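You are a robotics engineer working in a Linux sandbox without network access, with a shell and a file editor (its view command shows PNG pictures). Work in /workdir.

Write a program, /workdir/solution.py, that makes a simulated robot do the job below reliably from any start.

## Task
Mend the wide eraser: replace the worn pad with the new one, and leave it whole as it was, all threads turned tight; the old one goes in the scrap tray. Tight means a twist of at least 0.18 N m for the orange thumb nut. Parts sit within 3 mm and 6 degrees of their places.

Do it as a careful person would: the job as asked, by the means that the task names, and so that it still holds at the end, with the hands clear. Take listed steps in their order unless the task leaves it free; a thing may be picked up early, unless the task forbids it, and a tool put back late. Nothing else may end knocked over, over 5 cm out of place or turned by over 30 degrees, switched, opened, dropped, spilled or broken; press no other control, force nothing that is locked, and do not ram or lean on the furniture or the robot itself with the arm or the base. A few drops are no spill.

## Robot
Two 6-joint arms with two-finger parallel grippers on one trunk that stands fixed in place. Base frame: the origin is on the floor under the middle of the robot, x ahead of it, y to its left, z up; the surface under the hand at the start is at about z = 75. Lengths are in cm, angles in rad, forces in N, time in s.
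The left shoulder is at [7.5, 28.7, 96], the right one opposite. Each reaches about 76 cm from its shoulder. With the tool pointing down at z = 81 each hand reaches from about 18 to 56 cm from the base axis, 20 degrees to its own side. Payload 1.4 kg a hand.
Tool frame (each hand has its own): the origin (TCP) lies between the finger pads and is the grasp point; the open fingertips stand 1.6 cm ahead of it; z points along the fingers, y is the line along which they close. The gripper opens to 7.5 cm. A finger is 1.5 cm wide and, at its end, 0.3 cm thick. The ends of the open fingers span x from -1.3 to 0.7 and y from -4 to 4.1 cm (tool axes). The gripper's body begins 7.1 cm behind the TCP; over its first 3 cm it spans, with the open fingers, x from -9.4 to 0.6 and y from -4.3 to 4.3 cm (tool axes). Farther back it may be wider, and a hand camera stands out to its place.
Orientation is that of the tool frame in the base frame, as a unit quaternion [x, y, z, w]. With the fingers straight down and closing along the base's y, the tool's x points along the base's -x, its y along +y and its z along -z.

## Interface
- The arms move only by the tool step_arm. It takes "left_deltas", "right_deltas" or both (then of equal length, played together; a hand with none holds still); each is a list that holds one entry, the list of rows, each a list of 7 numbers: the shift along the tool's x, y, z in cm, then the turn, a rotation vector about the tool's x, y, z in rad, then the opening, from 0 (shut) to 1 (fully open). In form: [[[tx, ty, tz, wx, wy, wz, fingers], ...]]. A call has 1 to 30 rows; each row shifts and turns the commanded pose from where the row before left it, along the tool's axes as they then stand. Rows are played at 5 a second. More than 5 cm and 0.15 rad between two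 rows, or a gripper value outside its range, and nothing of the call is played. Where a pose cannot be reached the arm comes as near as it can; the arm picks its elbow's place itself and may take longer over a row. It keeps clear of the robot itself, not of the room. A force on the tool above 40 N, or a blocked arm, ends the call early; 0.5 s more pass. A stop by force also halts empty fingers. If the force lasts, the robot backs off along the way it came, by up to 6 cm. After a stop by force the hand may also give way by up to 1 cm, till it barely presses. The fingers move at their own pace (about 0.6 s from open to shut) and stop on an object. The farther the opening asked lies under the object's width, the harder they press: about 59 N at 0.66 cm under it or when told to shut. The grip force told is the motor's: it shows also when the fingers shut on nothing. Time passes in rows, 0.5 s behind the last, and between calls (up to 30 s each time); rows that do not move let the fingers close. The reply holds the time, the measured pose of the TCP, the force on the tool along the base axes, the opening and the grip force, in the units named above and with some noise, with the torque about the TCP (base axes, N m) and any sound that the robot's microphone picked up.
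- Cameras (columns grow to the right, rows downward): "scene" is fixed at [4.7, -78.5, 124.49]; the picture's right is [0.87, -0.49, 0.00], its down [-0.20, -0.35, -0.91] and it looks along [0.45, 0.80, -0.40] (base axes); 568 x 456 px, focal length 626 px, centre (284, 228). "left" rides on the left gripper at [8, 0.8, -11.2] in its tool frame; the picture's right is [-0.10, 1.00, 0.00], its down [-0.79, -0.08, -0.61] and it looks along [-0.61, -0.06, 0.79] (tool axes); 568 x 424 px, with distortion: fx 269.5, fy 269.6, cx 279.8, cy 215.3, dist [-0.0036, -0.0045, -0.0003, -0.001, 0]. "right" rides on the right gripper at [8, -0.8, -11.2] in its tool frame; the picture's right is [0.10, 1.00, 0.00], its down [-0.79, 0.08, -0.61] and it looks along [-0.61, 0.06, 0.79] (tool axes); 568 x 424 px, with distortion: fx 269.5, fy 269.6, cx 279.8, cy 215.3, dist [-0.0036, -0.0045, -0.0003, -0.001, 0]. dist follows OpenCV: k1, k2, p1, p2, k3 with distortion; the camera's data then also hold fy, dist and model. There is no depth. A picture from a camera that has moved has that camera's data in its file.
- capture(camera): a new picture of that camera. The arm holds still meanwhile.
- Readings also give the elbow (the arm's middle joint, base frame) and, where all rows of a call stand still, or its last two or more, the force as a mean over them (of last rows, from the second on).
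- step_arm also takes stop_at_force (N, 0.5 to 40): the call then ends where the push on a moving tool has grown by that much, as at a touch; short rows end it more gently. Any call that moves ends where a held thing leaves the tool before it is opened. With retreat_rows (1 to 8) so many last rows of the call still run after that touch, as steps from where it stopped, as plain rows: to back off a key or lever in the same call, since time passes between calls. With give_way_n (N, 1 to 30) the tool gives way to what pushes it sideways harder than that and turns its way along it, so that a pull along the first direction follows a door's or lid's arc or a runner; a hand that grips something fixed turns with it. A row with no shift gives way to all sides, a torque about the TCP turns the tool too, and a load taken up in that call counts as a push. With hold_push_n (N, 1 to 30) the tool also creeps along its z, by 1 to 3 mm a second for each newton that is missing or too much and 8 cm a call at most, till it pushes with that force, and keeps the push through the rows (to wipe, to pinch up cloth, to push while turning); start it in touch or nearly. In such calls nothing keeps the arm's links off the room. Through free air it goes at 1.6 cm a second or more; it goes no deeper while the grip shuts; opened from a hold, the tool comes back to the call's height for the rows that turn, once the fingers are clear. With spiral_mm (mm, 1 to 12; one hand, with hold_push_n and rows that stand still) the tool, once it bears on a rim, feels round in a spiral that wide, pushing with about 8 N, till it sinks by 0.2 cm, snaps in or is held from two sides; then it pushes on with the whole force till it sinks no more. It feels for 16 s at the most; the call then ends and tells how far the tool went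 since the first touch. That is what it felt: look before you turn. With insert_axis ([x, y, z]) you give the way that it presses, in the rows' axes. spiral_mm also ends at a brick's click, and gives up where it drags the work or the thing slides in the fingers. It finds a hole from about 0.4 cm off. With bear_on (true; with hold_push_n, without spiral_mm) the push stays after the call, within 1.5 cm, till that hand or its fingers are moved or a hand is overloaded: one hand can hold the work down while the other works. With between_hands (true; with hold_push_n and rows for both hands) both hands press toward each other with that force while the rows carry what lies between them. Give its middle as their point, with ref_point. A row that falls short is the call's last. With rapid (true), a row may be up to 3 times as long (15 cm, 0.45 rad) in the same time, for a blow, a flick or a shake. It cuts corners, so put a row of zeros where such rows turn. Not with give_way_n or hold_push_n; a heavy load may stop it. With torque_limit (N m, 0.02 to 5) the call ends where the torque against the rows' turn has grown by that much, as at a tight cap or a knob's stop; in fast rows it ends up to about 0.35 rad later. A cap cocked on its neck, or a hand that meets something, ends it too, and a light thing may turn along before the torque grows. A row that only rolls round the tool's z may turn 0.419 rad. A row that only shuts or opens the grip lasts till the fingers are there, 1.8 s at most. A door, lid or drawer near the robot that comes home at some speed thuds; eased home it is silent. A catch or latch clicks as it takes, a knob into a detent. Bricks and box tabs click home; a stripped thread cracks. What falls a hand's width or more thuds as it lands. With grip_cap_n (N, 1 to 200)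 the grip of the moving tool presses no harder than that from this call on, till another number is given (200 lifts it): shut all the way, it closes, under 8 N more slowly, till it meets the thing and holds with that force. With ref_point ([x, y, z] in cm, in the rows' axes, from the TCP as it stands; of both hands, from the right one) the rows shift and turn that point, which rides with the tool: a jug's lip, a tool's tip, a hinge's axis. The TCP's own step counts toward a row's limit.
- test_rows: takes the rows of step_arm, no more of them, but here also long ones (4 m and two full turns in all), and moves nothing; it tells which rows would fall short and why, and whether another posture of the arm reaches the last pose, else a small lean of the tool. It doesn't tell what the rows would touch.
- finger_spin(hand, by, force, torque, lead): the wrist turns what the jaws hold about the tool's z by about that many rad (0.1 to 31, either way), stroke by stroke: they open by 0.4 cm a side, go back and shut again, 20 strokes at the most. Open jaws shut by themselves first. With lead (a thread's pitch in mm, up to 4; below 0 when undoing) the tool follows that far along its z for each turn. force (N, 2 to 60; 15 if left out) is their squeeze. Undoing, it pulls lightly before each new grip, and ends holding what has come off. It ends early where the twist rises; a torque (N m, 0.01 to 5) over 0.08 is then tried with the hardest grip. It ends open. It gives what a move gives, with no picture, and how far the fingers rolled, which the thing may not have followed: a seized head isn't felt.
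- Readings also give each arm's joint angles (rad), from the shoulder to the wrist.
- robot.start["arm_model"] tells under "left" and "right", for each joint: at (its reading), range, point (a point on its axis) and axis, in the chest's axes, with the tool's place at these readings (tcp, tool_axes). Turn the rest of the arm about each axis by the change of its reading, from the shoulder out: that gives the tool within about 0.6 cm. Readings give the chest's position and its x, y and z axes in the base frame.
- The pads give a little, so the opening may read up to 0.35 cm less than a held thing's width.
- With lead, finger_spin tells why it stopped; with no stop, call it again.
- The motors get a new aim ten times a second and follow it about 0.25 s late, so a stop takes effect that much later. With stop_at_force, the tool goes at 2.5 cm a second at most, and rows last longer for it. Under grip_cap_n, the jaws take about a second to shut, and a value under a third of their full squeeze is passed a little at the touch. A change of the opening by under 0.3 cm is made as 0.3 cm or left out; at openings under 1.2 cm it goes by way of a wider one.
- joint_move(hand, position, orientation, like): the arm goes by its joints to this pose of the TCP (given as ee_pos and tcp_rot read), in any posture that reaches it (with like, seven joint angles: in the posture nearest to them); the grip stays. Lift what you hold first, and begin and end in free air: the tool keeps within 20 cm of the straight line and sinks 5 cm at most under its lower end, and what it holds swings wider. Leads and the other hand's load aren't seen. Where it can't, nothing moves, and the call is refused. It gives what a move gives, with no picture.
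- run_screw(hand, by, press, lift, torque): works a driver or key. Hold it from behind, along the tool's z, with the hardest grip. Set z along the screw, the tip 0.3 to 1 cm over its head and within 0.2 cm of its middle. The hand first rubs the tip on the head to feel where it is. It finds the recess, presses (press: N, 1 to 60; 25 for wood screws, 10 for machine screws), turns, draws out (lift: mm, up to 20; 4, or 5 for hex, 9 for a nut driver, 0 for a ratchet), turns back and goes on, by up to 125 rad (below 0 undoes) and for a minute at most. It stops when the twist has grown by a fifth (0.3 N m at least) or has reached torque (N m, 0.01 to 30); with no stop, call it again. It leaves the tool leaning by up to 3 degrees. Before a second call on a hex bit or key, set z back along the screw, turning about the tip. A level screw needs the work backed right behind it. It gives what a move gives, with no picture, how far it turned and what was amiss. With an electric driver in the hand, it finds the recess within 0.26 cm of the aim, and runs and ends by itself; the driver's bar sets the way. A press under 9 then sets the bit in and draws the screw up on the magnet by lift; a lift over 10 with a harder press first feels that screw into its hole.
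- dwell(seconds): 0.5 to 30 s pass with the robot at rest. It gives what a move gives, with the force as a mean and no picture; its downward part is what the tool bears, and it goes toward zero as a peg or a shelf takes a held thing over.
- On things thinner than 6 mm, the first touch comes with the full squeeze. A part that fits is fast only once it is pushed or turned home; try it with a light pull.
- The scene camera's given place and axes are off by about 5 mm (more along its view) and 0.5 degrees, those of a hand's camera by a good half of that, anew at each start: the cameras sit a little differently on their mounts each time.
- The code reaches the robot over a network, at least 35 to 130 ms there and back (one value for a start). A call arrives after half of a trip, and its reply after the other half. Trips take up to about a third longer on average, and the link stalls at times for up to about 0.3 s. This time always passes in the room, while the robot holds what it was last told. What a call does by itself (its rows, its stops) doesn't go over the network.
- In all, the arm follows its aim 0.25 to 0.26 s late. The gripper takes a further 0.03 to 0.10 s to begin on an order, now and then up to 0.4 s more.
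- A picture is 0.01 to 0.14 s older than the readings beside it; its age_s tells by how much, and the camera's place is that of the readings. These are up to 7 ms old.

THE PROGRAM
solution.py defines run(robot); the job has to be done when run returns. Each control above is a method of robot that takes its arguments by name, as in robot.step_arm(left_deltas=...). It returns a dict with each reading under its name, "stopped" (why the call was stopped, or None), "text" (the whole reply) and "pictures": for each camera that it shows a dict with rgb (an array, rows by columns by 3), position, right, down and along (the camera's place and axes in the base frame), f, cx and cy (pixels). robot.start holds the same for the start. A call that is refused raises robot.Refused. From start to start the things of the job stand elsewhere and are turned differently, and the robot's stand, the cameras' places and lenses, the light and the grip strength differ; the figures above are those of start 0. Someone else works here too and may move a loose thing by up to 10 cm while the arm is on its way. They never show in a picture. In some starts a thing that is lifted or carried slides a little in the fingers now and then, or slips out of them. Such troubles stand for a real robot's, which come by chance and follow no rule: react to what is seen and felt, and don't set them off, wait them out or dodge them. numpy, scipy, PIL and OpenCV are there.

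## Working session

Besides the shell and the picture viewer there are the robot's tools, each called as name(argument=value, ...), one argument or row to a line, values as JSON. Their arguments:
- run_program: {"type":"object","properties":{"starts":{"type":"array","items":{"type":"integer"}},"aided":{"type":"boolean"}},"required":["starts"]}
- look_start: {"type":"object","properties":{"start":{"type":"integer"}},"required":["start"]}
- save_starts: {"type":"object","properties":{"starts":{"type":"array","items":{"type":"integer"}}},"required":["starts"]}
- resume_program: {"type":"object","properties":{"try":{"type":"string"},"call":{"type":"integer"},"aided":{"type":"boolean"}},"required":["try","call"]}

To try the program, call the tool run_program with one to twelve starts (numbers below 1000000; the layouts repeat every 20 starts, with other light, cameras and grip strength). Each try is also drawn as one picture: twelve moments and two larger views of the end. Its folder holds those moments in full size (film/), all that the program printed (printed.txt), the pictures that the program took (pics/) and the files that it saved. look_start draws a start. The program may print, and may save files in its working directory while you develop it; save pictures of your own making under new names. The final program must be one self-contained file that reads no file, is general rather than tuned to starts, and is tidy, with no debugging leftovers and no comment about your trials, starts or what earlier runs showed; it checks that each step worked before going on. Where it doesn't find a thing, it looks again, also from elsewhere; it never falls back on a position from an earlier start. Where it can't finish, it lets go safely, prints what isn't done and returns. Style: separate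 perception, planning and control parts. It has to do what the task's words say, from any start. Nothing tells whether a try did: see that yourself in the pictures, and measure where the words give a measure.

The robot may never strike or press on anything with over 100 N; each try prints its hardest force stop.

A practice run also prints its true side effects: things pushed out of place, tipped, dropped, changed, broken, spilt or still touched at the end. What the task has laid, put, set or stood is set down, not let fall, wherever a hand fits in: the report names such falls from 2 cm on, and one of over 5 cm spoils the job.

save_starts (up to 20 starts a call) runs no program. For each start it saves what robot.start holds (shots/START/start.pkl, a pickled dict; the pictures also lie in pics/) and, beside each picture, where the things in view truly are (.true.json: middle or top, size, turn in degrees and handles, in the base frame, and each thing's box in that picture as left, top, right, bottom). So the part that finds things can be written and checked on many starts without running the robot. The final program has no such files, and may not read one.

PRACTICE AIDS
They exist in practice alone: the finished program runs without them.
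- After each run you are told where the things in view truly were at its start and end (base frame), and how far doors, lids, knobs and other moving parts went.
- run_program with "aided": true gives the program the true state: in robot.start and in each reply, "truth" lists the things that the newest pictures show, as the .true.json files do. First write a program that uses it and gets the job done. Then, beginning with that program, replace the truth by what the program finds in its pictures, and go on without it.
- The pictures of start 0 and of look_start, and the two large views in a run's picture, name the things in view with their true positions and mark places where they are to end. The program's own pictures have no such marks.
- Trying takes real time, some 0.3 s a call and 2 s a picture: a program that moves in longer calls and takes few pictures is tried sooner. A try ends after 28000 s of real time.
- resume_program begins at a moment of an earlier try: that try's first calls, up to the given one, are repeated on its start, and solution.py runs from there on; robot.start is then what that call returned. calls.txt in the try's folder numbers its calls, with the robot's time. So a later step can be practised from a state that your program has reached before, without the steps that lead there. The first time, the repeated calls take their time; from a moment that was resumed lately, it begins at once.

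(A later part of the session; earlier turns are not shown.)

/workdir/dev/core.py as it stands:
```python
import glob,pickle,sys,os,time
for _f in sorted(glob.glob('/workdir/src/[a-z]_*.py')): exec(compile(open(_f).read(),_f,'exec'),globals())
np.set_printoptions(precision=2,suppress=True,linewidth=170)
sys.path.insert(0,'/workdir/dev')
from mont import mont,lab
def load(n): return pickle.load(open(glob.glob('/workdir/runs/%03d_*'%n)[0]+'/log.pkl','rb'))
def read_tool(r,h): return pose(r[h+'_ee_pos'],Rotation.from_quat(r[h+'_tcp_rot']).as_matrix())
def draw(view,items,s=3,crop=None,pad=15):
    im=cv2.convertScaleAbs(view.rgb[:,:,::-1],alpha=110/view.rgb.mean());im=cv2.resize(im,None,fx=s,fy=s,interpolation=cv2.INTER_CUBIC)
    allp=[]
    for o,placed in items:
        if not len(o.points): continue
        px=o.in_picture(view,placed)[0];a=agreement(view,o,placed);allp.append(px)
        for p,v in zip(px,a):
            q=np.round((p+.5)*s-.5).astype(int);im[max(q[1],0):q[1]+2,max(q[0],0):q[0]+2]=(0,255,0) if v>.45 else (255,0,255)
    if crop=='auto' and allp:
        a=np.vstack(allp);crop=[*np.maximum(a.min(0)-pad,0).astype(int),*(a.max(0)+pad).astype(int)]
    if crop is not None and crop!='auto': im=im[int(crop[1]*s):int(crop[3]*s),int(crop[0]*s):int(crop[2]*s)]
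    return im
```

```bash
cd /workdir; cat src/g_plan.py
```

```text
# ======================================================================================
# Planning: room for the hands
# ======================================================================================

DOWN = np.diag([-1.0, 1.0, -1.0])
TILTS = (0.0, 0.17, 0.33, 0.48, 0.62, -0.17, -0.33)
JOINT_STIFFNESS = np.array([80.0, 80.0, 80.0, 10.0, 10.0, 10.0])
PRESS = 20.0
FINGERTIPS = np.array([(0.64, 0.0, 1.57), (-0.45, 0.0, 1.57)])
HAND_BALLS = np.array([(-0.5, 2.2, -0.7, 2.7), (8.4, 0.0, -13.0, 2.6), (-8.1, 3.3, -6.8, 3.0),
                       (-0.3, 3.6, -5.7, 2.7), (-3.3, 2.3, -5.2, 3.8)])
PLINTH_CORNER, FOOT_RADIUS, FOOT_TOP = (14.9, 42.4, 85.8), 4.9, 101.4


def facing(heading, tilt=0.0):
    """The tool's axes with the fingers down and the camera behind them, then tilted to point along heading."""
    return rot(Z * heading) @ rot(-Y * tilt) @ DOWN


def heading_of(tool):
    return np.arctan2(-tool[0, 1], tool[1, 1])


def bearing_of(side, point):
    way = point - arm_base(side)
    return np.arctan2(way[1], way[0])


def grip_on(kind, heading, tilt):
    """The tool's pose in the frame of a thing that it grips."""
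    axes = facing(heading, tilt)
    pinch = axes @ [0.1 + 0.5 * tilt, 0.0, 1.2]
    return pose((-pinch[0], -pinch[1], kind.tip_height - (FINGERTIPS @ axes[2]).min()), axes)


def opening_for(kind):
    return min(kind.across + 2.1, FULL_OPENING)


@functools.lru_cache(maxsize=None)
def hand_points(opening):
    """Points on the underside of the fingers, the gripper's body and the camera, in the tool's frame."""
    points = []
    for back in (*np.arange(0, 5.7, 0.4), 7.0):
        wing, thick = -0.5 - 0.9 * back, 0.3 + 0.3 * back
        rim = [(wing, y) for y in np.linspace(0, thick, 2 + int(thick / 0.6))] + [(x, y) for x in (wing / 2, 0.7) for y in (0, thick)]
        points += [(x, side * (opening / 2 + y), 1.57 - back) for x, y in rim for side in (1, -1)]
    points += itertools.product(np.linspace(-9.4, 0.8, 7), np.linspace(-4.5, 4.5, 6), [-6.9])
    points += itertools.product((5.5, 8.0, 10.5), (-2.8, 0.0, 2.8), (-9.6, -13.0))
    return np.array(points)


def underside(kind):
    """Points on the lower edges of a thing."""
    length, width = np.array(kind.size[:2]) / 2
    if kind.round:
        return length * Cylinder.fan(10)
    corners = np.array([(length, width, 0), (-length, width, 0), (-length, -width, 0), (length, -width, 0)])
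    return np.vstack([corners, *(along_line(a, b, 0.9)[0] for a, b in zip(corners, np.roll(corners, 1, axis=0)))])


def body_clearance(tools):
    """How far the hand, taken as a few balls, stays from the robot's plinth and the feet of its arms."""
    balls = np.vstack([HAND_BALLS, HAND_BALLS * [1, -1, 1, 1]])
    x, y, z = np.moveaxis(apply(tools, balls[:, :3]), -1, 0)
    plinth = np.stack([x - PLINTH_CORNER[0], np.abs(y) - PLINTH_CORNER[1], z - PLINTH_CORNER[2]])
    foot = np.stack([np.hypot(x - arm_base("left")[0], np.abs(y) - arm_base("left")[1]) - FOOT_RADIUS, z - FOOT_TOP])
    gaps = [norm(np.maximum(past, 0), axis=0) + np.minimum(past.max(axis=0), 0) for past in (plinth, foot)]
    return (np.minimum(*gaps) - balls[:, 3]).min(axis=-1)


def is_blinded(tools):
    """Whether the plinth hides from a hand's camera what lies at its fingertips."""
    tip, camera = np.moveaxis(apply(tools, [(1.5, 0.0, 1.8), (8.0, 0.0, -11.2)]), -2, 0)
    share = np.clip((PLINTH_TOP - tip[..., 2]) / (camera[..., 2] - tip[..., 2]), 0, 1)
    return tip[..., 0] + share * (camera[..., 0] - tip[..., 0]) < PLINTH_EDGE + 0.7


def joint_slack(joints):
    return np.minimum(joints - JOINT_RANGE[:, 0], JOINT_RANGE[:, 1] - joints).min(axis=-1)


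def pressing(side, joints, force):
    """The joint angles to ask for, so that the soft arm at joints bears straight down with a force."""
    drops = [(tool_at(side, joints + step) @ PINCH - tool_at(side, joints) @ PINCH)[2, 3] for step in 1e-5 * np.eye(6)]
    return joints - force * np.array(drops) / 1e-3 / JOINT_STIFFNESS


# ======================================================================================
# Planning: which hand does what, and along which way
# ======================================================================================


@dataclass
class Move:
    """A hand, its grip on a thing, and the pose to which it brings the thing."""
    side: str
    grip: np.ndarray
    goal: np.ndarray


@dataclass
class Sweep:
    """The headings between which a hand can turn a nut."""
    side: str
    tilt: float
    low: float
    high: float


@dataclass
class Goals:
    """Poses that a thing may be brought to, with what speaks against each."""
    poses: np.ndarray
    costs: np.ndarray


class Planner:
    def __init__(self, world):
        self.world = world
        self.reserved, self.mishaps = [], []

    def terrain(self, spare, *without, extra=()):
        return Terrain([*self.world.bodies(without, hands=False), *extra], self.world.board, spare)

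    def strain(self, side, tools, margin=0.04):
        """What speaks against each tool pose, earlier mishaps there too; infinite where the arm cannot take it."""
        joints, spare = self.world.estimate.true_joints(side, tools)
        slack = np.min([joint_slack(joints), spare / 6, body_clearance(tools) / 12], axis=0)
        cost = 0.03 / np.maximum(slack, 0.01) + 0.1 * np.abs(joints[..., 5]) + (np.maximum(spare - 24, 0) / 12) ** 2
        for mishap in (tool for hand, tool in self.mishaps if hand == side):
            apart, turned = norm(tools[..., :2, 3] - mishap[:2, 3], axis=-1), norm(tools[..., :3, :3] - mishap[:3, :3], axis=(-2, -1))
            cost = cost + 0.6 * np.exp(-(apart / 3) ** 2 - (turned / 0.6) ** 2)
        return np.where(slack > margin, cost, np.inf)

    def joints(self, side, tool):
        """The joint readings for a true tool pose; where the wrist lacks range the tool leans outward."""
        for _ in range(15):
            joints, spare = self.world.estimate.true_joints(side, tool)
            lack = max(joints[3] - JOINT_RANGE[3, 1] + 0.025, (0.2 - spare) / 10)
            if lack < 0.002:
                break
            axis = rot(Z * bearing_of(side, place_of(tool))) @ -Y
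            tool = pose(place_of(tool), rot(axis * min(0.4 * lack, 0.08)) @ tool[:3, :3])
        return np.clip(joints, JOINT_RANGE[:, 0] + 0.02, JOINT_RANGE[:, 1] - 0.02)

    def glide(self, side, start, end, step, swing=0.12):
        """Poses from start to end, straight in space and turning the way that the wrist can."""
        change = joints_for(side, end)[0] - joints_for(side, start)[0]
        turned = SIDES[side] * (change[5] - change[0])
        turned += wrap(heading_of(end) - heading_of(start) - turned)
        lean = rotvec((rot(Z * turned) @ start[:3, :3]).T @ end[:3, :3])
        way = place_of(end) - place_of(start)
        count = int(np.ceil(max(norm(way) / step, (abs(turned) + norm(lean)) / swing, 1e-6)))
        return np.array([pose(place_of(start) + s * way, rot(Z * s * turned) @ start[:3, :3] @ rot(s * lean))
                         for s in np.linspace(0, 1, count + 1)])

    def route(self, side, end, opening):
        """Poses that take the hand over all that stands on its way; what it carries is kept low."""
        start, load = self.world.tool(side), self.world.held_by(side)
        points = hand_points(round(opening, 1))
        if load:
            points = np.vstack([points, apply(load.placed, underside(load.kind))])
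        line = self.glide(side, start, end, 1.3 if load else 3.5, 0.1 if load else 0.25)
        for _ in range(3):
            line[1:-1, 0, 3] += np.maximum(1.0 - body_clearance(line[1:-1]), 0)
        needed = (1.3 if load else 1.5) - self.terrain(1.3 if load else 2.5).headroom(line, points)
        if not load:
            needed = np.maximum(needed, BOARD_Z + 7.0 - apply(line, points)[..., 2].min(axis=1))
        heights = np.pad(line[:, 2, 3] + needed, 1, "edge")
        heights = np.max([heights[:-2], heights[1:-1], heights[2:], line[:, 2, 3] * (not load)], axis=0)
        heights = np.minimum(np.maximum.accumulate(np.maximum(heights, [start[2, 3]] + [0] * (len(line) - 1))),
                             np.maximum.accumulate(np.maximum(heights[::-1], [end[2, 3]] + [0] * (len(line) - 1)))[::-1])
        line[:, 2, 3] = heights
        corners = [start, *line, end]
        return [tool for a, b in zip(corners, corners[1:]) if norm(a - b) > 0.01
                for tool in self.glide(side, a, b, 1.6 if load else 3.8, 0.3)[1:]]

    def rest_pose(self, side):
        return pose((23.0, 39.0 * SIDES[side], 100.0), facing(0.3 * SIDES[side]))

    def viewpoints(self, point, distance, sides):
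        """Hands and poses from which a point shows clear of the fingers, the easiest first."""
        terrain, options = self.terrain(3.0), []
        for side, swing, tilt in itertools.product(sides, np.arange(-1.6, 1.7, 0.4), (0.0, 0.2, 0.4, -0.2)):
            axes = facing(bearing_of(side, point) + swing, tilt)
            tool = pose(point - axes @ apply(self.world.mounts[side], distance * unit(np.array([0, -0.3, 1])))[0], axes)
            tool[2, 3] = max(tool[2, 3], BOARD_Z + 10.0)
            cost = self.strain(side, tool) + abs(tilt)
            if np.isfinite(cost) and terrain.headroom(tool, hand_points(FULL_OPENING)) > 2.0:
                options.append((cost, side, tool))
        return [option[1:] for option in sorted(options, key=lambda option: option[0])]

    def sweeps(self, nut):
        """Ways to turn a nut, those with the longest strokes first."""
        stud, terrain, options = place_of(self.world.eraser @ nut.seat), self.terrain(0.3, nut), []
        for side, tilt in itertools.product(SIDES, TILTS):
            headings = bearing_of(side, stud) + np.arange(-2.3, 2.35, 0.1)
            tools = np.array([pose(stud) @ grip_on(NUT, heading, tilt) for heading in headings])
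            costs = self.strain(side, tools) + self.strain(side, raised(tools, 2.0))
            joints = self.world.estimate.true_joints(side, tools)[0]
            pressed = np.array([pressing(side, angles, PRESS) for angles in joints])
            usable = np.isfinite(costs) & (terrain.headroom(tools, hand_points(4.4)) > 0) & (joint_slack(pressed) > 0.03)
            run = longest_run(usable & (body_clearance(np.array([tool_at(side, angles) for angles in pressed])) > 0.5))[1:-1]
            if len(run) > 6:
                low, high = headings[run[[0, -1]]]
                options.append((4 / (high - low) + 2 * abs(tilt) + 0.5 * np.median(costs[run]), Sweep(side, tilt, low, high)))
        return [sweep for _, sweep in sorted(options, key=lambda option: option[0])]

    def effort(self, side, kind, tools, terrains, lenient=False):
        """What speaks against taking up or letting go of a thing with the tool at each of tools."""
        margin, graze = (0.0, 0.45) if lenient else (0.04, 0.03)
        costs = self.strain(side, tools, margin) + 0.5 * self.strain(side, raised(tools, 4.5), margin) + 2.0 * is_blinded(tools)
        for terrain, opening, cost in ((terrains[0], kind.across, np.inf), (terrains[0], opening_for(kind), np.inf),
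                                       (terrains[1], opening_for(kind), 0.5)):
            usable = np.flatnonzero(np.isfinite(costs))
            costs[usable[terrain.headroom(tools[usable], hand_points(opening)) < -graze]] += cost
        return costs

    def terrains(self, thing):
        """What a hand at a thing must keep clear of, and what it had better."""
        return self.terrain(0.35, thing), self.terrain(1.1, thing)

    @staticmethod
    def grips(kind, tilt):
        step = np.pi / 2 if kind.crosswise else kind.symmetry
        return np.array([grip_on(kind, heading, tilt) for heading in np.arange(0, 2 * np.pi - 0.01, step)])

    def moves(self, thing, goals):
        """Ways to bring a thing to one of goals, the easiest first."""
        start, terrains, options = self.world.pose_of(thing), self.terrains(thing), []
        if thing.holder in SIDES:
            takes = [(0.0, thing.holder, inv(thing.placed))]
        else:
            takes = []
            for side, tilt in itertools.product(SIDES, TILTS):
                grips = self.grips(thing.kind, tilt)
                costs = self.effort(side, thing.kind, start @ grips, terrains) + 2 * abs(tilt) + (tilt < 0) * 0.3
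                costs += [0.4 * (thing.kind.width_in(grip) != thing.kind.across) for grip in grips]
                takes += [(costs[k], side, grips[k]) for k in np.argsort(costs)[:3] if np.isfinite(costs[k])]
        for cost, side, grip in takes:
            costs = cost + goals.costs + self.effort(side, thing.kind, goals.poses @ grip, terrains, thing.holder in SIDES)
            costs += 0.05 * np.arccos(np.clip(goals.poses[:, :3, 0] @ start[:3, 0], -1, 1))
            options += [(costs[k], Move(side, grip, goals.poses[k])) for k in np.argsort(costs)[:3] if np.isfinite(costs[k])]
        return [move for _, move in sorted(options, key=lambda option: option[0])]

    def seat_goals(self, thing):
        yaws = [0.0] if thing.kind is FRAME else np.arange(0, 2 * np.pi - 0.01, thing.kind.symmetry)
        poses = np.array([self.world.eraser @ thing.seat @ turn(Z * yaw) for yaw in yaws])
        return Goals(poses, np.zeros(len(poses)))

    def tray_goals(self):
        spots = list(itertools.product((-2.0, 0.0, 2.0), (-1.5, 0.0, 1.5), [TRAY_FLOOR], np.arange(12) * np.pi / 6))
        return Goals(np.array([self.world.tray.placed @ flat(*spot) for spot in spots]), 0.25 * norm(np.array(spots)[:, :2], axis=1))

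    def parking_goals(self, thing, within=16.0):
        """Free places on the board near a thing."""
        start, kind = self.world.pose_of(thing), thing.kind
        steps = np.arange(-within, within + 0.1, within / 8)
        yaws = np.arange(-0.9, 1.0, 0.3) if kind is FRAME else np.arange(-6, 6) * np.pi / 6
        turned = np.array([flat(*start[:2, 3], BOARD_Z, yaw_of(start) + yaw) for yaw in yaws])
        shifts = np.array([shift(x, y) for x, y in itertools.product(steps, steps)])
        poses = (shifts[:, None] @ turned).reshape(-1, 4, 4)
        costs = 0.06 * norm(shifts[:, :2, 3], axis=1)[:, None] + (0.8 if kind is FRAME else 0.0) * np.abs(yaws)
        reserved = self.reserved if kind is not FRAME else ()
        free = self.terrain(1.4 if kind is FRAME else 2.4, thing, extra=reserved).headroom(poses, underside(kind)) > -0.1
        free &= self.world.over_edge(apply(poses, underside(kind))).max(axis=1) < (-1.0 if kind is FRAME else -3.0)
        for pad in (other for other in self.world.things if other is not thing and other.holder == "board"):
            if pad.kind in (NEW_PAD, WORN_PAD):
                free &= norm(apply(poses, underside(kind))[..., :2] - pad.placed[:2, 3], axis=-1).min(axis=1) > 5.0
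        return Goals(poses[free], costs.ravel()[free] + 0.06 * np.maximum(PLINTH_EDGE + 10 - poses[free, 0, 3], 0))

    def relay_goals(self, thing, goals):
        """Places on the board from which some hand can bring a thing on to goals."""
        places, terrains = self.parking_goals(thing, 28.0), self.terrains(thing)
        onward = np.full(len(places.poses), np.inf)
        for side, tilt in itertools.product(SIDES, TILTS[:4]):
            for grip in self.grips(thing.kind, tilt)[::6 if thing.kind.round else 1]:
                last = (goals.costs + self.effort(side, thing.kind, goals.poses @ grip, terrains)).min() + 2 * tilt
                if np.isfinite(last):
                    onward = np.minimum(onward, last + self.effort(side, thing.kind, places.poses @ grip, terrains))
        return Goals(places.poses, 0.3 * places.costs + onward)

    def reserve_for(self, thing):
        """Keep a parking place free for a thing that comes off later."""
        self.reserved = [(thing.kind.solids(), move.goal) for move in self.moves(thing, self.parking_goals(thing))[:1]]


def longest_run(flags):
    """The indices of the longest unbroken series of true flags."""
    runs = [list(group) for flag, group in itertools.groupby(range(len(flags)), lambda k: bool(flags[k])) if flag]
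    return np.array(max(runs, key=len, default=[]), int)
```

```bash
cd /workdir; cat src/h_control.py src/i_skills.py
```

```text
# ======================================================================================
# Control: one arm
# ======================================================================================


class Setback(Exception):
    """A step did not work out; it may be tried anew."""


class Stuck(Setback):
    """A part did not come off."""


class Arm:
    """Moves one hand to poses that it is truly to have.

    A slight shake of the joints frees them from their friction, so that they end where they are sent."""

    SHAKE = np.array([0.6, 1.0, -0.8, 0.8, 0.8, 0.8]) / 1000
    SETTLING = (9, -9, 7, -5, 0)
    TOUCH = 4.5

    def __init__(self, planner, side):
        self.planner, self.world, self.link, self.side = planner, planner.world, planner.world.link, side
        self.aim, self.jaws = self.link.reading(side), FULL_OPENING
        self.fell_short = False

    @property
    def tool(self):
        return self.world.tool(self.side)

    @property
    def opening(self):
        return self.link.read(self.side, "opening")

    def joints(self, tool):
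        return self.planner.joints(self.side, tool)

    def is_at(self, tool, aside, upright=None):
        miss = place_of(self.tool @ PINCH) - place_of(tool @ PINCH)
        return norm(miss[:2]) < aside and abs(miss[2]) < (upright or aside)

    def rows(self, steps, stretch):
        """Rows for steps, which are joint angles (None to stay) with an opening, and the pose they end at."""
        rows, last = [], self.aim
        for joints, jaws in steps:
            end = last if joints is None else tool_at(self.side, joints)
            twist = to_twist(inv(last) @ end)
            count = int(max(norm(twist[:3]) / 4.9, norm(twist[3:]) / 0.145) / stretch) + 1
            poses = [between(last, end, k / count) for k in range(count + 1)]
            rows += [[*to_twist(inv(a) @ b).round(6).tolist(), jaws / FULL_OPENING] for a, b in zip(poses, poses[1:])]
            last = end
        return rows, last

    def reaches(self, angles):
        """For each of some sets of joint angles, whether the robot finds nothing of itself in the way."""
        lead = np.linspace(joints_for(self.side, self.aim)[0], angles[0], 5)[1:-1]
        rows, _ = self.rows([(joints, self.jaws) for joints in [*lead, *angles]], 100)
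        short = re.search(r"fall short: row ([\d, ]+)", self.link.ask("test_rows", **{f"{self.side}_deltas": [rows]}))
        numbers = re.findall(r"\d+", short[1]) if short else []
        return np.array([str(len(lead) + k + 1) not in numbers for k in range(len(angles))])

    def can_take(self, tool):
        return self.reaches([self.joints(raised(tool, height)) for height in (2.0, -0.7)]).all()

    def play(self, steps, **options):
        rows, self.aim = self.rows(steps, 3 if options.get("rapid") else 1)
        self.fell_short = False
        for first in range(0, len(rows), 30):
            reply = self.link.call("step_arm", **{f"{self.side}_deltas": [rows[first:first + 30]]}, **options)
            self.fell_short = "out of reach" in reply["text"]
            if reply["stopped"] or self.fell_short:
                self.aim = self.link.reading(self.side)
                break
        self.jaws = steps[-1][1]
        self.check_hold()
        if reply["stopped"]:
            raise Setback(f"the {self.side} hand was stopped: {reply['stopped']}")

    def check_hold(self):
        thing = self.world.held_by(self.side)
        if thing and (self.opening < 0.6 * thing.kind.across or "left the tool" in (self.link.reply["stopped"] or "")):
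            self.world.lose(thing)
            raise Setback(f"the {thing.kind.name} slipped out of the fingers")

    def follow(self, path, shakes, jaws=None):
        """Go along poses with a shake for each; shakes that are left over are done at the last pose."""
        angles = [self.joints(tool) for tool in path]
        angles += angles[-1:] * (len(shakes) - len(path))
        openings = [self.jaws if jaws is None or k < len(path) // 2 else jaws for k in range(len(angles))]
        self.play([(joints + shake * self.SHAKE, opening) for joints, shake, opening in zip(angles, shakes, openings)])

    def recentre(self):
        """In free air, what is left between command and reading is mostly an error of the command."""
        reading = self.link.reading(self.side)
        self.aim = between(self.aim, reading, 0.5 if norm(place_of(self.aim) - place_of(reading)) < 0.35 else 0.8)

    def travel(self, end, jaws=None):
        """Go through free air, over all that stands in the way."""
        if self.jaws < self.opening - 0.1 and not self.world.held_by(self.side):
            self.set_jaws(min(self.opening + 1.8, FULL_OPENING))
        for _ in range(2):
            path = self.planner.route(self.side, end, max(self.opening, jaws or 0)) or [end]
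            self.follow(path, [0] * len(path) + list(self.SETTLING), jaws)
            self.recentre()
            if not self.fell_short or self.is_at(end, 1.0):
                return
        raise Setback(f"the {self.side} hand cannot reach where it should")

    def settle(self, end, aside, upright):
        """Go straight to a pose nearby, in free air, and do so again while the hand ends too far off."""
        for _ in range(4):
            path = self.planner.glide(self.side, self.tool, end, 0.8)[1:]
            self.follow(path, [5 * (-1) ** k for k in range(len(path) - 1, 0, -1)] + list(self.SETTLING))
            if self.link.read(self.side, "wrist_force")[2] > self.TOUCH:
                if self.is_at(end, 0.6, 0.35):
                    return
                raise Setback(f"the {self.side} hand has met something")
            self.recentre()
            if self.is_at(end, aside, upright):
                return

    def creep(self, end, step=0.4):
        """Go straight and slowly toward a pose that may lie a little beyond what the hand meets."""
        path = self.planner.glide(self.side, self.tool, end, step)[1:]
        self.follow(path, [6 * (-1) ** k for k in range(len(path), 0, -1)] + [5, -3, 0])

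    def rise(self, height):
        path = self.planner.glide(self.side, self.tool, raised(self.tool, height), 1.2)[1:]
        self.follow(path, [0] * len(path))

    def set_jaws(self, opening, squeeze=200.0):
        self.play([(None, opening)], grip_cap_n=squeeze)

    def rest(self):
        if not self.is_at(self.planner.rest_pose(self.side), 5.0):
            self.travel(self.planner.rest_pose(self.side), FULL_OPENING)


# ======================================================================================
# Control: looking for things, taking them up and putting them down
# ======================================================================================

HOVER = 4.5
PECKS = np.array([(0, 0), (1, 0), (-1, 0), (0, 1), (0, -1), (2, 0), (-2, 0), (1.3, 1.3), (-1.3, -1.3), (1.3, -1.3), (-1.3, 1.3)])


class Handler:
    """Handles the things with both hands, and looks before and after each step."""

    def __init__(self, world):
        self.world, self.planner = world, Planner(world)
        self.arms = {side: Arm(self.planner, side) for side in SIDES}

    def use(self, side):
        """One arm, once the other is out of its way."""
        for other in self.arms.values():
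            if other.side != side:
                other.rest()
        return self.arms[side]

    def viewings(self, point, distance, count, sides=SIDES):
        """Take pictures of a point from up to count different sides, and pause after each."""
        used = []
        for side, tool in self.planner.viewpoints(point, distance, sides):
            if len(used) < count and all(abs(wrap(heading_of(tool) - heading)) > 0.7 for heading in used):
                arm = self.use(side)
                if arm.can_take(tool):
                    used.append(heading_of(tool))
                    arm.travel(tool, FULL_OPENING)
                    self.world.look(side)
                    yield

    def find(self, thing):
        """With empty hands, look for a thing (with BODY, the eraser) where it last was, and then all over the board."""
        world = self.world
        for other in world.things:
            self.set_down(other)
        last = thing.placed if thing is not BODY else world.eraser if world.eraser_known else None
        sides = [world.missed_by] if thing is BODY and world.missed_by else SIDES
        spots = [] if last is None else [(np.array([*last[:2, 3], BOARD_Z]), 24.0, 2, sides)]
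        spots += [(apply(world.board, (along, 0, 0))[0], 32.0, 2) for along in (-12, 12, -28, 28, 0)]
        for spot in spots:
            if any(world.eraser_in_view if thing is BODY else world.follow(thing) for _ in self.viewings(*spot)):
                return
        raise Setback(f"the {(thing if thing is BODY else thing.kind).name} is nowhere to be seen")

    def sight(self, arm, thing):
        """Look at a thing that should be in view."""
        self.world.look(arm.side)
        if thing is BODY or thing.holder == "eraser":
            if self.world.missed_by:
                raise Setback("the eraser is not where it was")
        elif self.world.follow(thing) is False:
            self.world.lose(thing)
            raise Setback(f"the {thing.kind.name} is not where it was")

    def hover(self, arm, thing, tool_for, jaws=None):
        """Bring the hand to a pose that is tied to a thing, and look whether that is still where it was."""
        planned = tool_for()
        arm.travel(planned, jaws)
        self.sight(arm, thing)
        self.expect(planned, tool_for())

    def align(self, arm, thing, tool_for, within, tries):
        """Correct the hand till it is, as seen, within so much to the side and in height."""
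        for _ in range(tries):
            planned = tool_for()
            if arm.is_at(planned, *within):
                return
            arm.settle(planned, *within)
            self.sight(arm, thing)
            self.expect(planned, tool_for())

    @staticmethod
    def expect(planned, needed):
        change = to_twist(inv(planned) @ needed)
        if norm(change[:3]) > 2.5 or norm(change[3:]) > 0.2:
            raise Setback("a thing lies elsewhere than was planned for")

    def choose(self, thing, goals):
        """The easiest way to bring a thing to one of goals that the robot can take, or None."""
        for move in self.planner.moves(thing, goals)[:12]:
            arm = self.use(move.side)
            if arm.can_take(self.world.pose_of(thing) @ move.grip) and arm.can_take(move.goal @ move.grip):
                return move
        return None

    def pick(self, thing, move):
        arm, world, kind, built_in = self.use(move.side), self.world, thing.kind, thing.holder == "eraser"

        def grip(height=0.1 * built_in):
            return raised(world.pose_of(thing) @ move.grip, height)

        self.hover(arm, thing, lambda: grip(HOVER), opening_for(kind))
        self.align(arm, thing, lambda: grip(HOVER), (0.5, 1.0), 2)
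        self.align(arm, thing, grip, (0.14, 0.09), 3)
        arm.set_jaws(0.0, kind.squeeze)
        if not -0.45 < arm.opening - kind.width_in(move.grip) < 0.06:
            arm.set_jaws(opening_for(kind))
            raise Setback(f"the fingers did not get the {kind.name}")
        placed, low = thing.placed, arm.tool
        lift = 1.8 if world.lies_flat(thing) else max(BOARD_Z + self.entry(thing) - world.pose_of(thing)[2, 3], 1.0) + 1.3
        world.grasped(thing, move.side, move.grip)
        world.estimate.loosen_eraser(0.1, 0.008)
        world.look(move.side)
        earlier = inv(world.camera()) @ world.eraser
        world.estimate.loosen_eraser(0.1, 0.008)
        arm.creep(raised(arm.tool, lift))
        if not built_in:
            world.look(move.side)
        elif world.look_after_lift(move.side, earlier):
            arm.creep(raised(low, -0.2))
            self.let_go(arm, thing, "eraser", placed)
            world.estimate.loosen_eraser(1.0, 0.1)
            raise Stuck(f"the eraser came up with the {kind.name}")

    def let_go(self, arm, thing, holder, placed, doubt=None):
        thing.put(holder, placed, doubt)
        arm.set_jaws(opening_for(thing.kind))
        arm.rise(HOVER)

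    def put(self, thing, move, base=None):
        """Set the held thing down on the board, or in base."""
        arm = self.arms[move.side]
        within_base = move.goal if base is None else inv(base.placed) @ move.goal

        def tool(height):
            return raised((within_base if base is None else base.placed @ within_base) @ inv(thing.placed), height)

        if base is None:
            arm.travel(tool(1.4))
            self.world.look(move.side)
        else:
            self.hover(arm, base, lambda: tool(HOVER))
        arm.creep(tool(-0.4 if base is None else -0.7), 0.5)
        landed = self.world.pose_of(thing)
        self.let_go(arm, thing, "board", flat(*landed[:2, 3], move.goal[2, 3], yaw_of(landed)), ON_BOARD)
        self.world.look(move.side)
        if self.world.follow(thing) is False:
            self.world.lose(thing)

    def set_down(self, thing):
        """Be rid of a held thing: at a free place, or else on whatever lies under it."""
        if thing.holder not in SIDES:
            return
        arm, move = self.arms[thing.holder], self.choose(thing, self.planner.parking_goals(thing))
        if move:
            return self.put(thing, move)
        arm.creep(raised(arm.tool, -self.planner.terrain(0.0).headroom(self.world.pose_of(thing), underside(thing.kind))))
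        self.let_go(arm, thing, None, self.world.pose_of(thing))

    @staticmethod
    def entry(thing):
        """The height over the eraser's underside at which a part first meets what takes it."""
        return FRAME_SEAT if thing.kind in (NEW_PAD, WORN_PAD) else STUD_TOP

    def insert(self, thing, move):
        """Lower the held part into its seat; where it lands on the rim it is lifted and tried a little aside."""
        arm, world, entry = self.arms[move.side], self.world, self.entry(thing)
        seat = NUT_FREE if thing.kind is NUT else thing.seat[2, 3]
        yaw = yaw_of(inv(world.eraser) @ move.goal)
        yaw = yaw if thing.kind.round else np.pi * round(yaw / np.pi)

        def tool(height, aside=(0, 0)):
            aimed = world.eraser @ flat(thing.seat[0, 3], 0, height, yaw) @ inv(thing.placed)
            return pose(rot(Z * heading_of(aimed)) @ [*aside, 0]) @ aimed

        def height():
            return (inv(world.eraser) @ world.pose_of(thing))[2, 3]

        self.hover(arm, BODY, lambda: tool(STUD_TOP + 1.5))
        self.align(arm, BODY, lambda: tool(STUD_TOP + 0.65), (0.08, 0.25), 3)
        for aside in PECKS * (0.11 if entry < STUD_TOP else 0.17):
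            self.align(arm, BODY, lambda: tool(entry + 0.55, aside), (0.06, 0.25), 3)
            for depth in sorted({max(entry - 1.1, seat - 0.45), seat - 0.45}, reverse=True):
                if height() > depth + 0.5:
                    arm.creep(tool(depth, aside), 0.35)
                if height() > depth + 0.68:
                    break
            world.estimate.loosen_eraser(0.1, 0.008)
            self.sight(arm, BODY)
            if height() < seat + 0.22:
                return self.let_go(arm, thing, "eraser", shift(thing.seat[0, 3], 0, seat))
            arm.creep(raised(arm.tool, entry + 0.8 - height()))
            world.estimate.loosen_eraser(0.1, 0.008)
            self.sight(arm, BODY)
        raise Setback(f"the {thing.kind.name} did not go into its seat")

    def offsets(self, thing):
        """How a part lies against its place: in the newest picture, and then from other sides."""
        yield self.world.offset_from_seat(thing)
        for _ in self.viewings(place_of(self.world.pose_of(thing)), 19.0, 3):
            yield self.world.offset_from_seat(thing)

    def sits(self, thing):
        """Whether a part is seen in its place on the eraser; if it lies askew, that is noted."""
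        askew = None
        for off in self.offsets(thing):
            if is_slight(off, 0.42):
                return True
            askew = askew if off is None else off
        if askew is None:
            self.world.lose(thing)
        else:
            thing.put("board", self.world.pose_of(thing) @ askew, PERCHED)
        return False


def is_slight(off, height):
    return off is not None and norm(off[:2, 3]) < 0.3 and abs(off[2, 3]) < height and tilt_of(off) < 0.1
```

```bash
cd /workdir/dev; cat rp.py dry.py plan.py; ls /workdir; ls /workdir/runs 2>/dev/null | tail -15
```

```text
from lg2 import *
_m=World.match
def match(w,*a,**k):
    m=_m(w,*a,**k);F.append('%.2f/%d'%(m.fit.score,m.fit.support));return m
World.match=match;F=[]
n,s=map(int,sys.argv[1:3]);L,S=loadlog(n,s);w=World(Link(Fake(L)))
for grp in sys.argv[3:]:
    idx=list(map(int,grp.split(',')))
    for k,i in enumerate(idx):
        e=copy.deepcopy(w.estimate);restore(w,S[('before',i)][0])
        if k: w.estimate=e
        F.clear();t0=time.time();w.study(*picture(L,i));b=truths(L,i,'wide eraser body')
        print(i,w.eye,w.eraser_in_view,w.missed_by,w.estimate.state[34:36].round(2),round(np.degrees(w.estimate.state[36]),1),b and (b[0]['centre'][:2],b[0]['yaw']),' '.join(F),'%.1fs'%(time.time()-t0))
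from plan import *
class Dry:
    class Refused(Exception): pass
    def __init__(s,start):
        s.start=start;s.T={h:read_tool(start,h) for h in SIDES};s.op={h:7.5 for h in SIDES};s.t=0;s.n=0;s.pics=0;s.job=None
    def reply(s):
        r=dict(stopped=None,text='',t=s.t)
        for h in SIDES: r[h+'_ee_pos']=place_of(s.T[h]);r[h+'_tcp_rot']=Rotation.from_matrix(s.T[h][:3,:3]).as_quat();r[h+'_opening']=s.op[h];r[h+'_torque']=[0,0,0];r[h+'_wrist_force']=[0,0,0]
        return r
    def step_arm(s,rapid=False,grip_cap_n=None,**k):
        (key,(rows,)),=k.items();h=key.split('_')[0];assert 1<=len(rows)<=30;s.n+=1;s.t+=.6+.2*len(rows)
        for r in rows:
            m=3 if rapid else 1;assert norm(r[:3])<=5*m and norm(r[3:6])<=.15*m and 0<=r[6]<=1,r
            s.T[h]=s.T[h]@from_twist(np.array(r[:6]));w=s.job.world
            q=joints_for(h,s.T[h]);assert joint_slack(q[0])>-.03 and q[1]>-.3,(h,q)
            near=[t for t in w.things if t.holder and t.kind.across and norm(place_of(w.pose_of(t))+Z*.5-place_of(s.T[h]@PINCH))<4.5]
            t=w.held_by(h) or min(near,key=lambda t:norm(place_of(w.pose_of(t))+Z*(t.kind.tip_height+.5)-place_of(s.T[h]@PINCH)),default=None)
            s.op[h]=max(7.5*r[6],t.kind.width_in(inv(w.pose_of(t))@s.T[h])-.1 if t else 0)
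        return s.reply()
    def test_rows(s,**k):
        (key,(rows,)),=k.items();assert len(rows)<=30;a=np.array(rows);assert norm(a[:,:3],axis=1).sum()<400 and norm(a[:,3:6],axis=1).sum()<12.5;s.n+=1
        return dict(text='every row is in reach')
def look(w,c): w.eye=c;w.eraser_in_view=True;w.link.robot.pics+=1
World.look=look;World.follow=lambda w,t:True;World.map_board=lambda w:None;World.offset_from_seat=lambda w,t:np.eye(4)
World.glimpse_yaw=lambda w,h:0.;World.look_after_lift=lambda w,h,e:False
_tp=Spanner.turn_pressed
def tp(s,a,b,p):
    _tp(s,a,b,p);s.acc=getattr(s,'acc',0)+a-b;return .05+max(0,s.acc-6.3)*.5
Spanner.turn_pressed=tp
for n in map(int,sys.argv[1:]):
    w=truthworld(n);r=Dry(w.link.robot.start);t0=time.time();j=Job(r);r.job=j;w.link=j.world.link;j.world.__dict__.update(w.__dict__);j.run();print(n,'t %.0f calls %d pics %d cpu %.0f'%(r.t,r.n,r.pics,time.time()-t0),flush=True)
from core import *
import pickle,json
class R: pass
def truthworld(s):
    r=R();r.start=pickle.load(open('/workdir/shots/%d/start.pkl'%s,'rb'));w=World(Link(r));T={}
    for f in glob.glob('/workdir/shots/%d/pics/*.true.json'%s):
        d=json.load(open(f))
        for t in (d if isinstance(d,list) else d['things']):
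            if 'centre' in t: T[t['name']]=t
    P=lambda n:flat(*T[n]['centre'][:2],BOARD_Z,np.radians(T[n]['yaw']))
    w.estimate.state[:]=0;w.estimate.set_eraser(P('wide eraser body'),.1,.01);w.eraser_known=True
    w.board=P('mending board');w.tray.put('board',P('scrap tray'));w.new_pad.put('board',P('new pad'));return w
if __name__=='__main__':
  for s in map(int,sys.argv[1:]):
    w=truthworld(s);pl=Planner(w);t0=time.time();out=[]
    pl.reserve_for(w.frame);out.append('res%d'%len(pl.reserved))
    def d(m): return '%s%.2f'%(m.side[0].upper(),np.arccos(-m.grip[2,2]))
    def bring(t,gf,tag):
        for _ in range(3):
            g=gf(t);ms=pl.moves(t,g)
            if ms: out.append(tag+d(ms[0]));return ms[0]
            ms=pl.moves(t,pl.relay_goals(t,g))
            if not ms: break
            out.append('relay'+d(ms[0]));t.put('board',ms[0].goal)
        out.append(tag+'NONE!!')
    def park(t,tag):
        m=bring(t,pl.parking_goals,tag)
        if m: t.put('board',m.goal)
    for n,wa in zip(w.nuts,w.washers):
        sw=pl.sweeps(n);out.append('[%s %.2f %.1f]'%(sw[0].side[0],sw[0].tilt,sw[0].high-sw[0].low) if sw else '[NONE!!]');n.placed=raised(n.placed,.6);park(n,'n');park(wa,'w')
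    park(w.frame,'f');m=bring(w.worn_pad,lambda _:pl.tray_goals(),'o')
    if m: w.worn_pad.put('board',m.goal)
    for t,tag in((w.new_pad,'p'),(w.frame,'f'),(w.washers[1],'w'),(w.nuts[1],'n'),(w.washers[0],'w'),(w.nuts[0],'n')):
        bring(t,pl.seat_goals,tag);t.seated()
    print(s,' '.join(out),'%.0fs'%(time.time()-t0),flush=True)
dev
old
pics
runs
shots
solution.py
src
src_019
start0
v
020_start29
020_start30
020_start31
020_start34
020_start37
021_start1
021_start25
021_start26
021_start27
021_start29
021_start32
021_start34
021_start35
021_start38
021_start39
```

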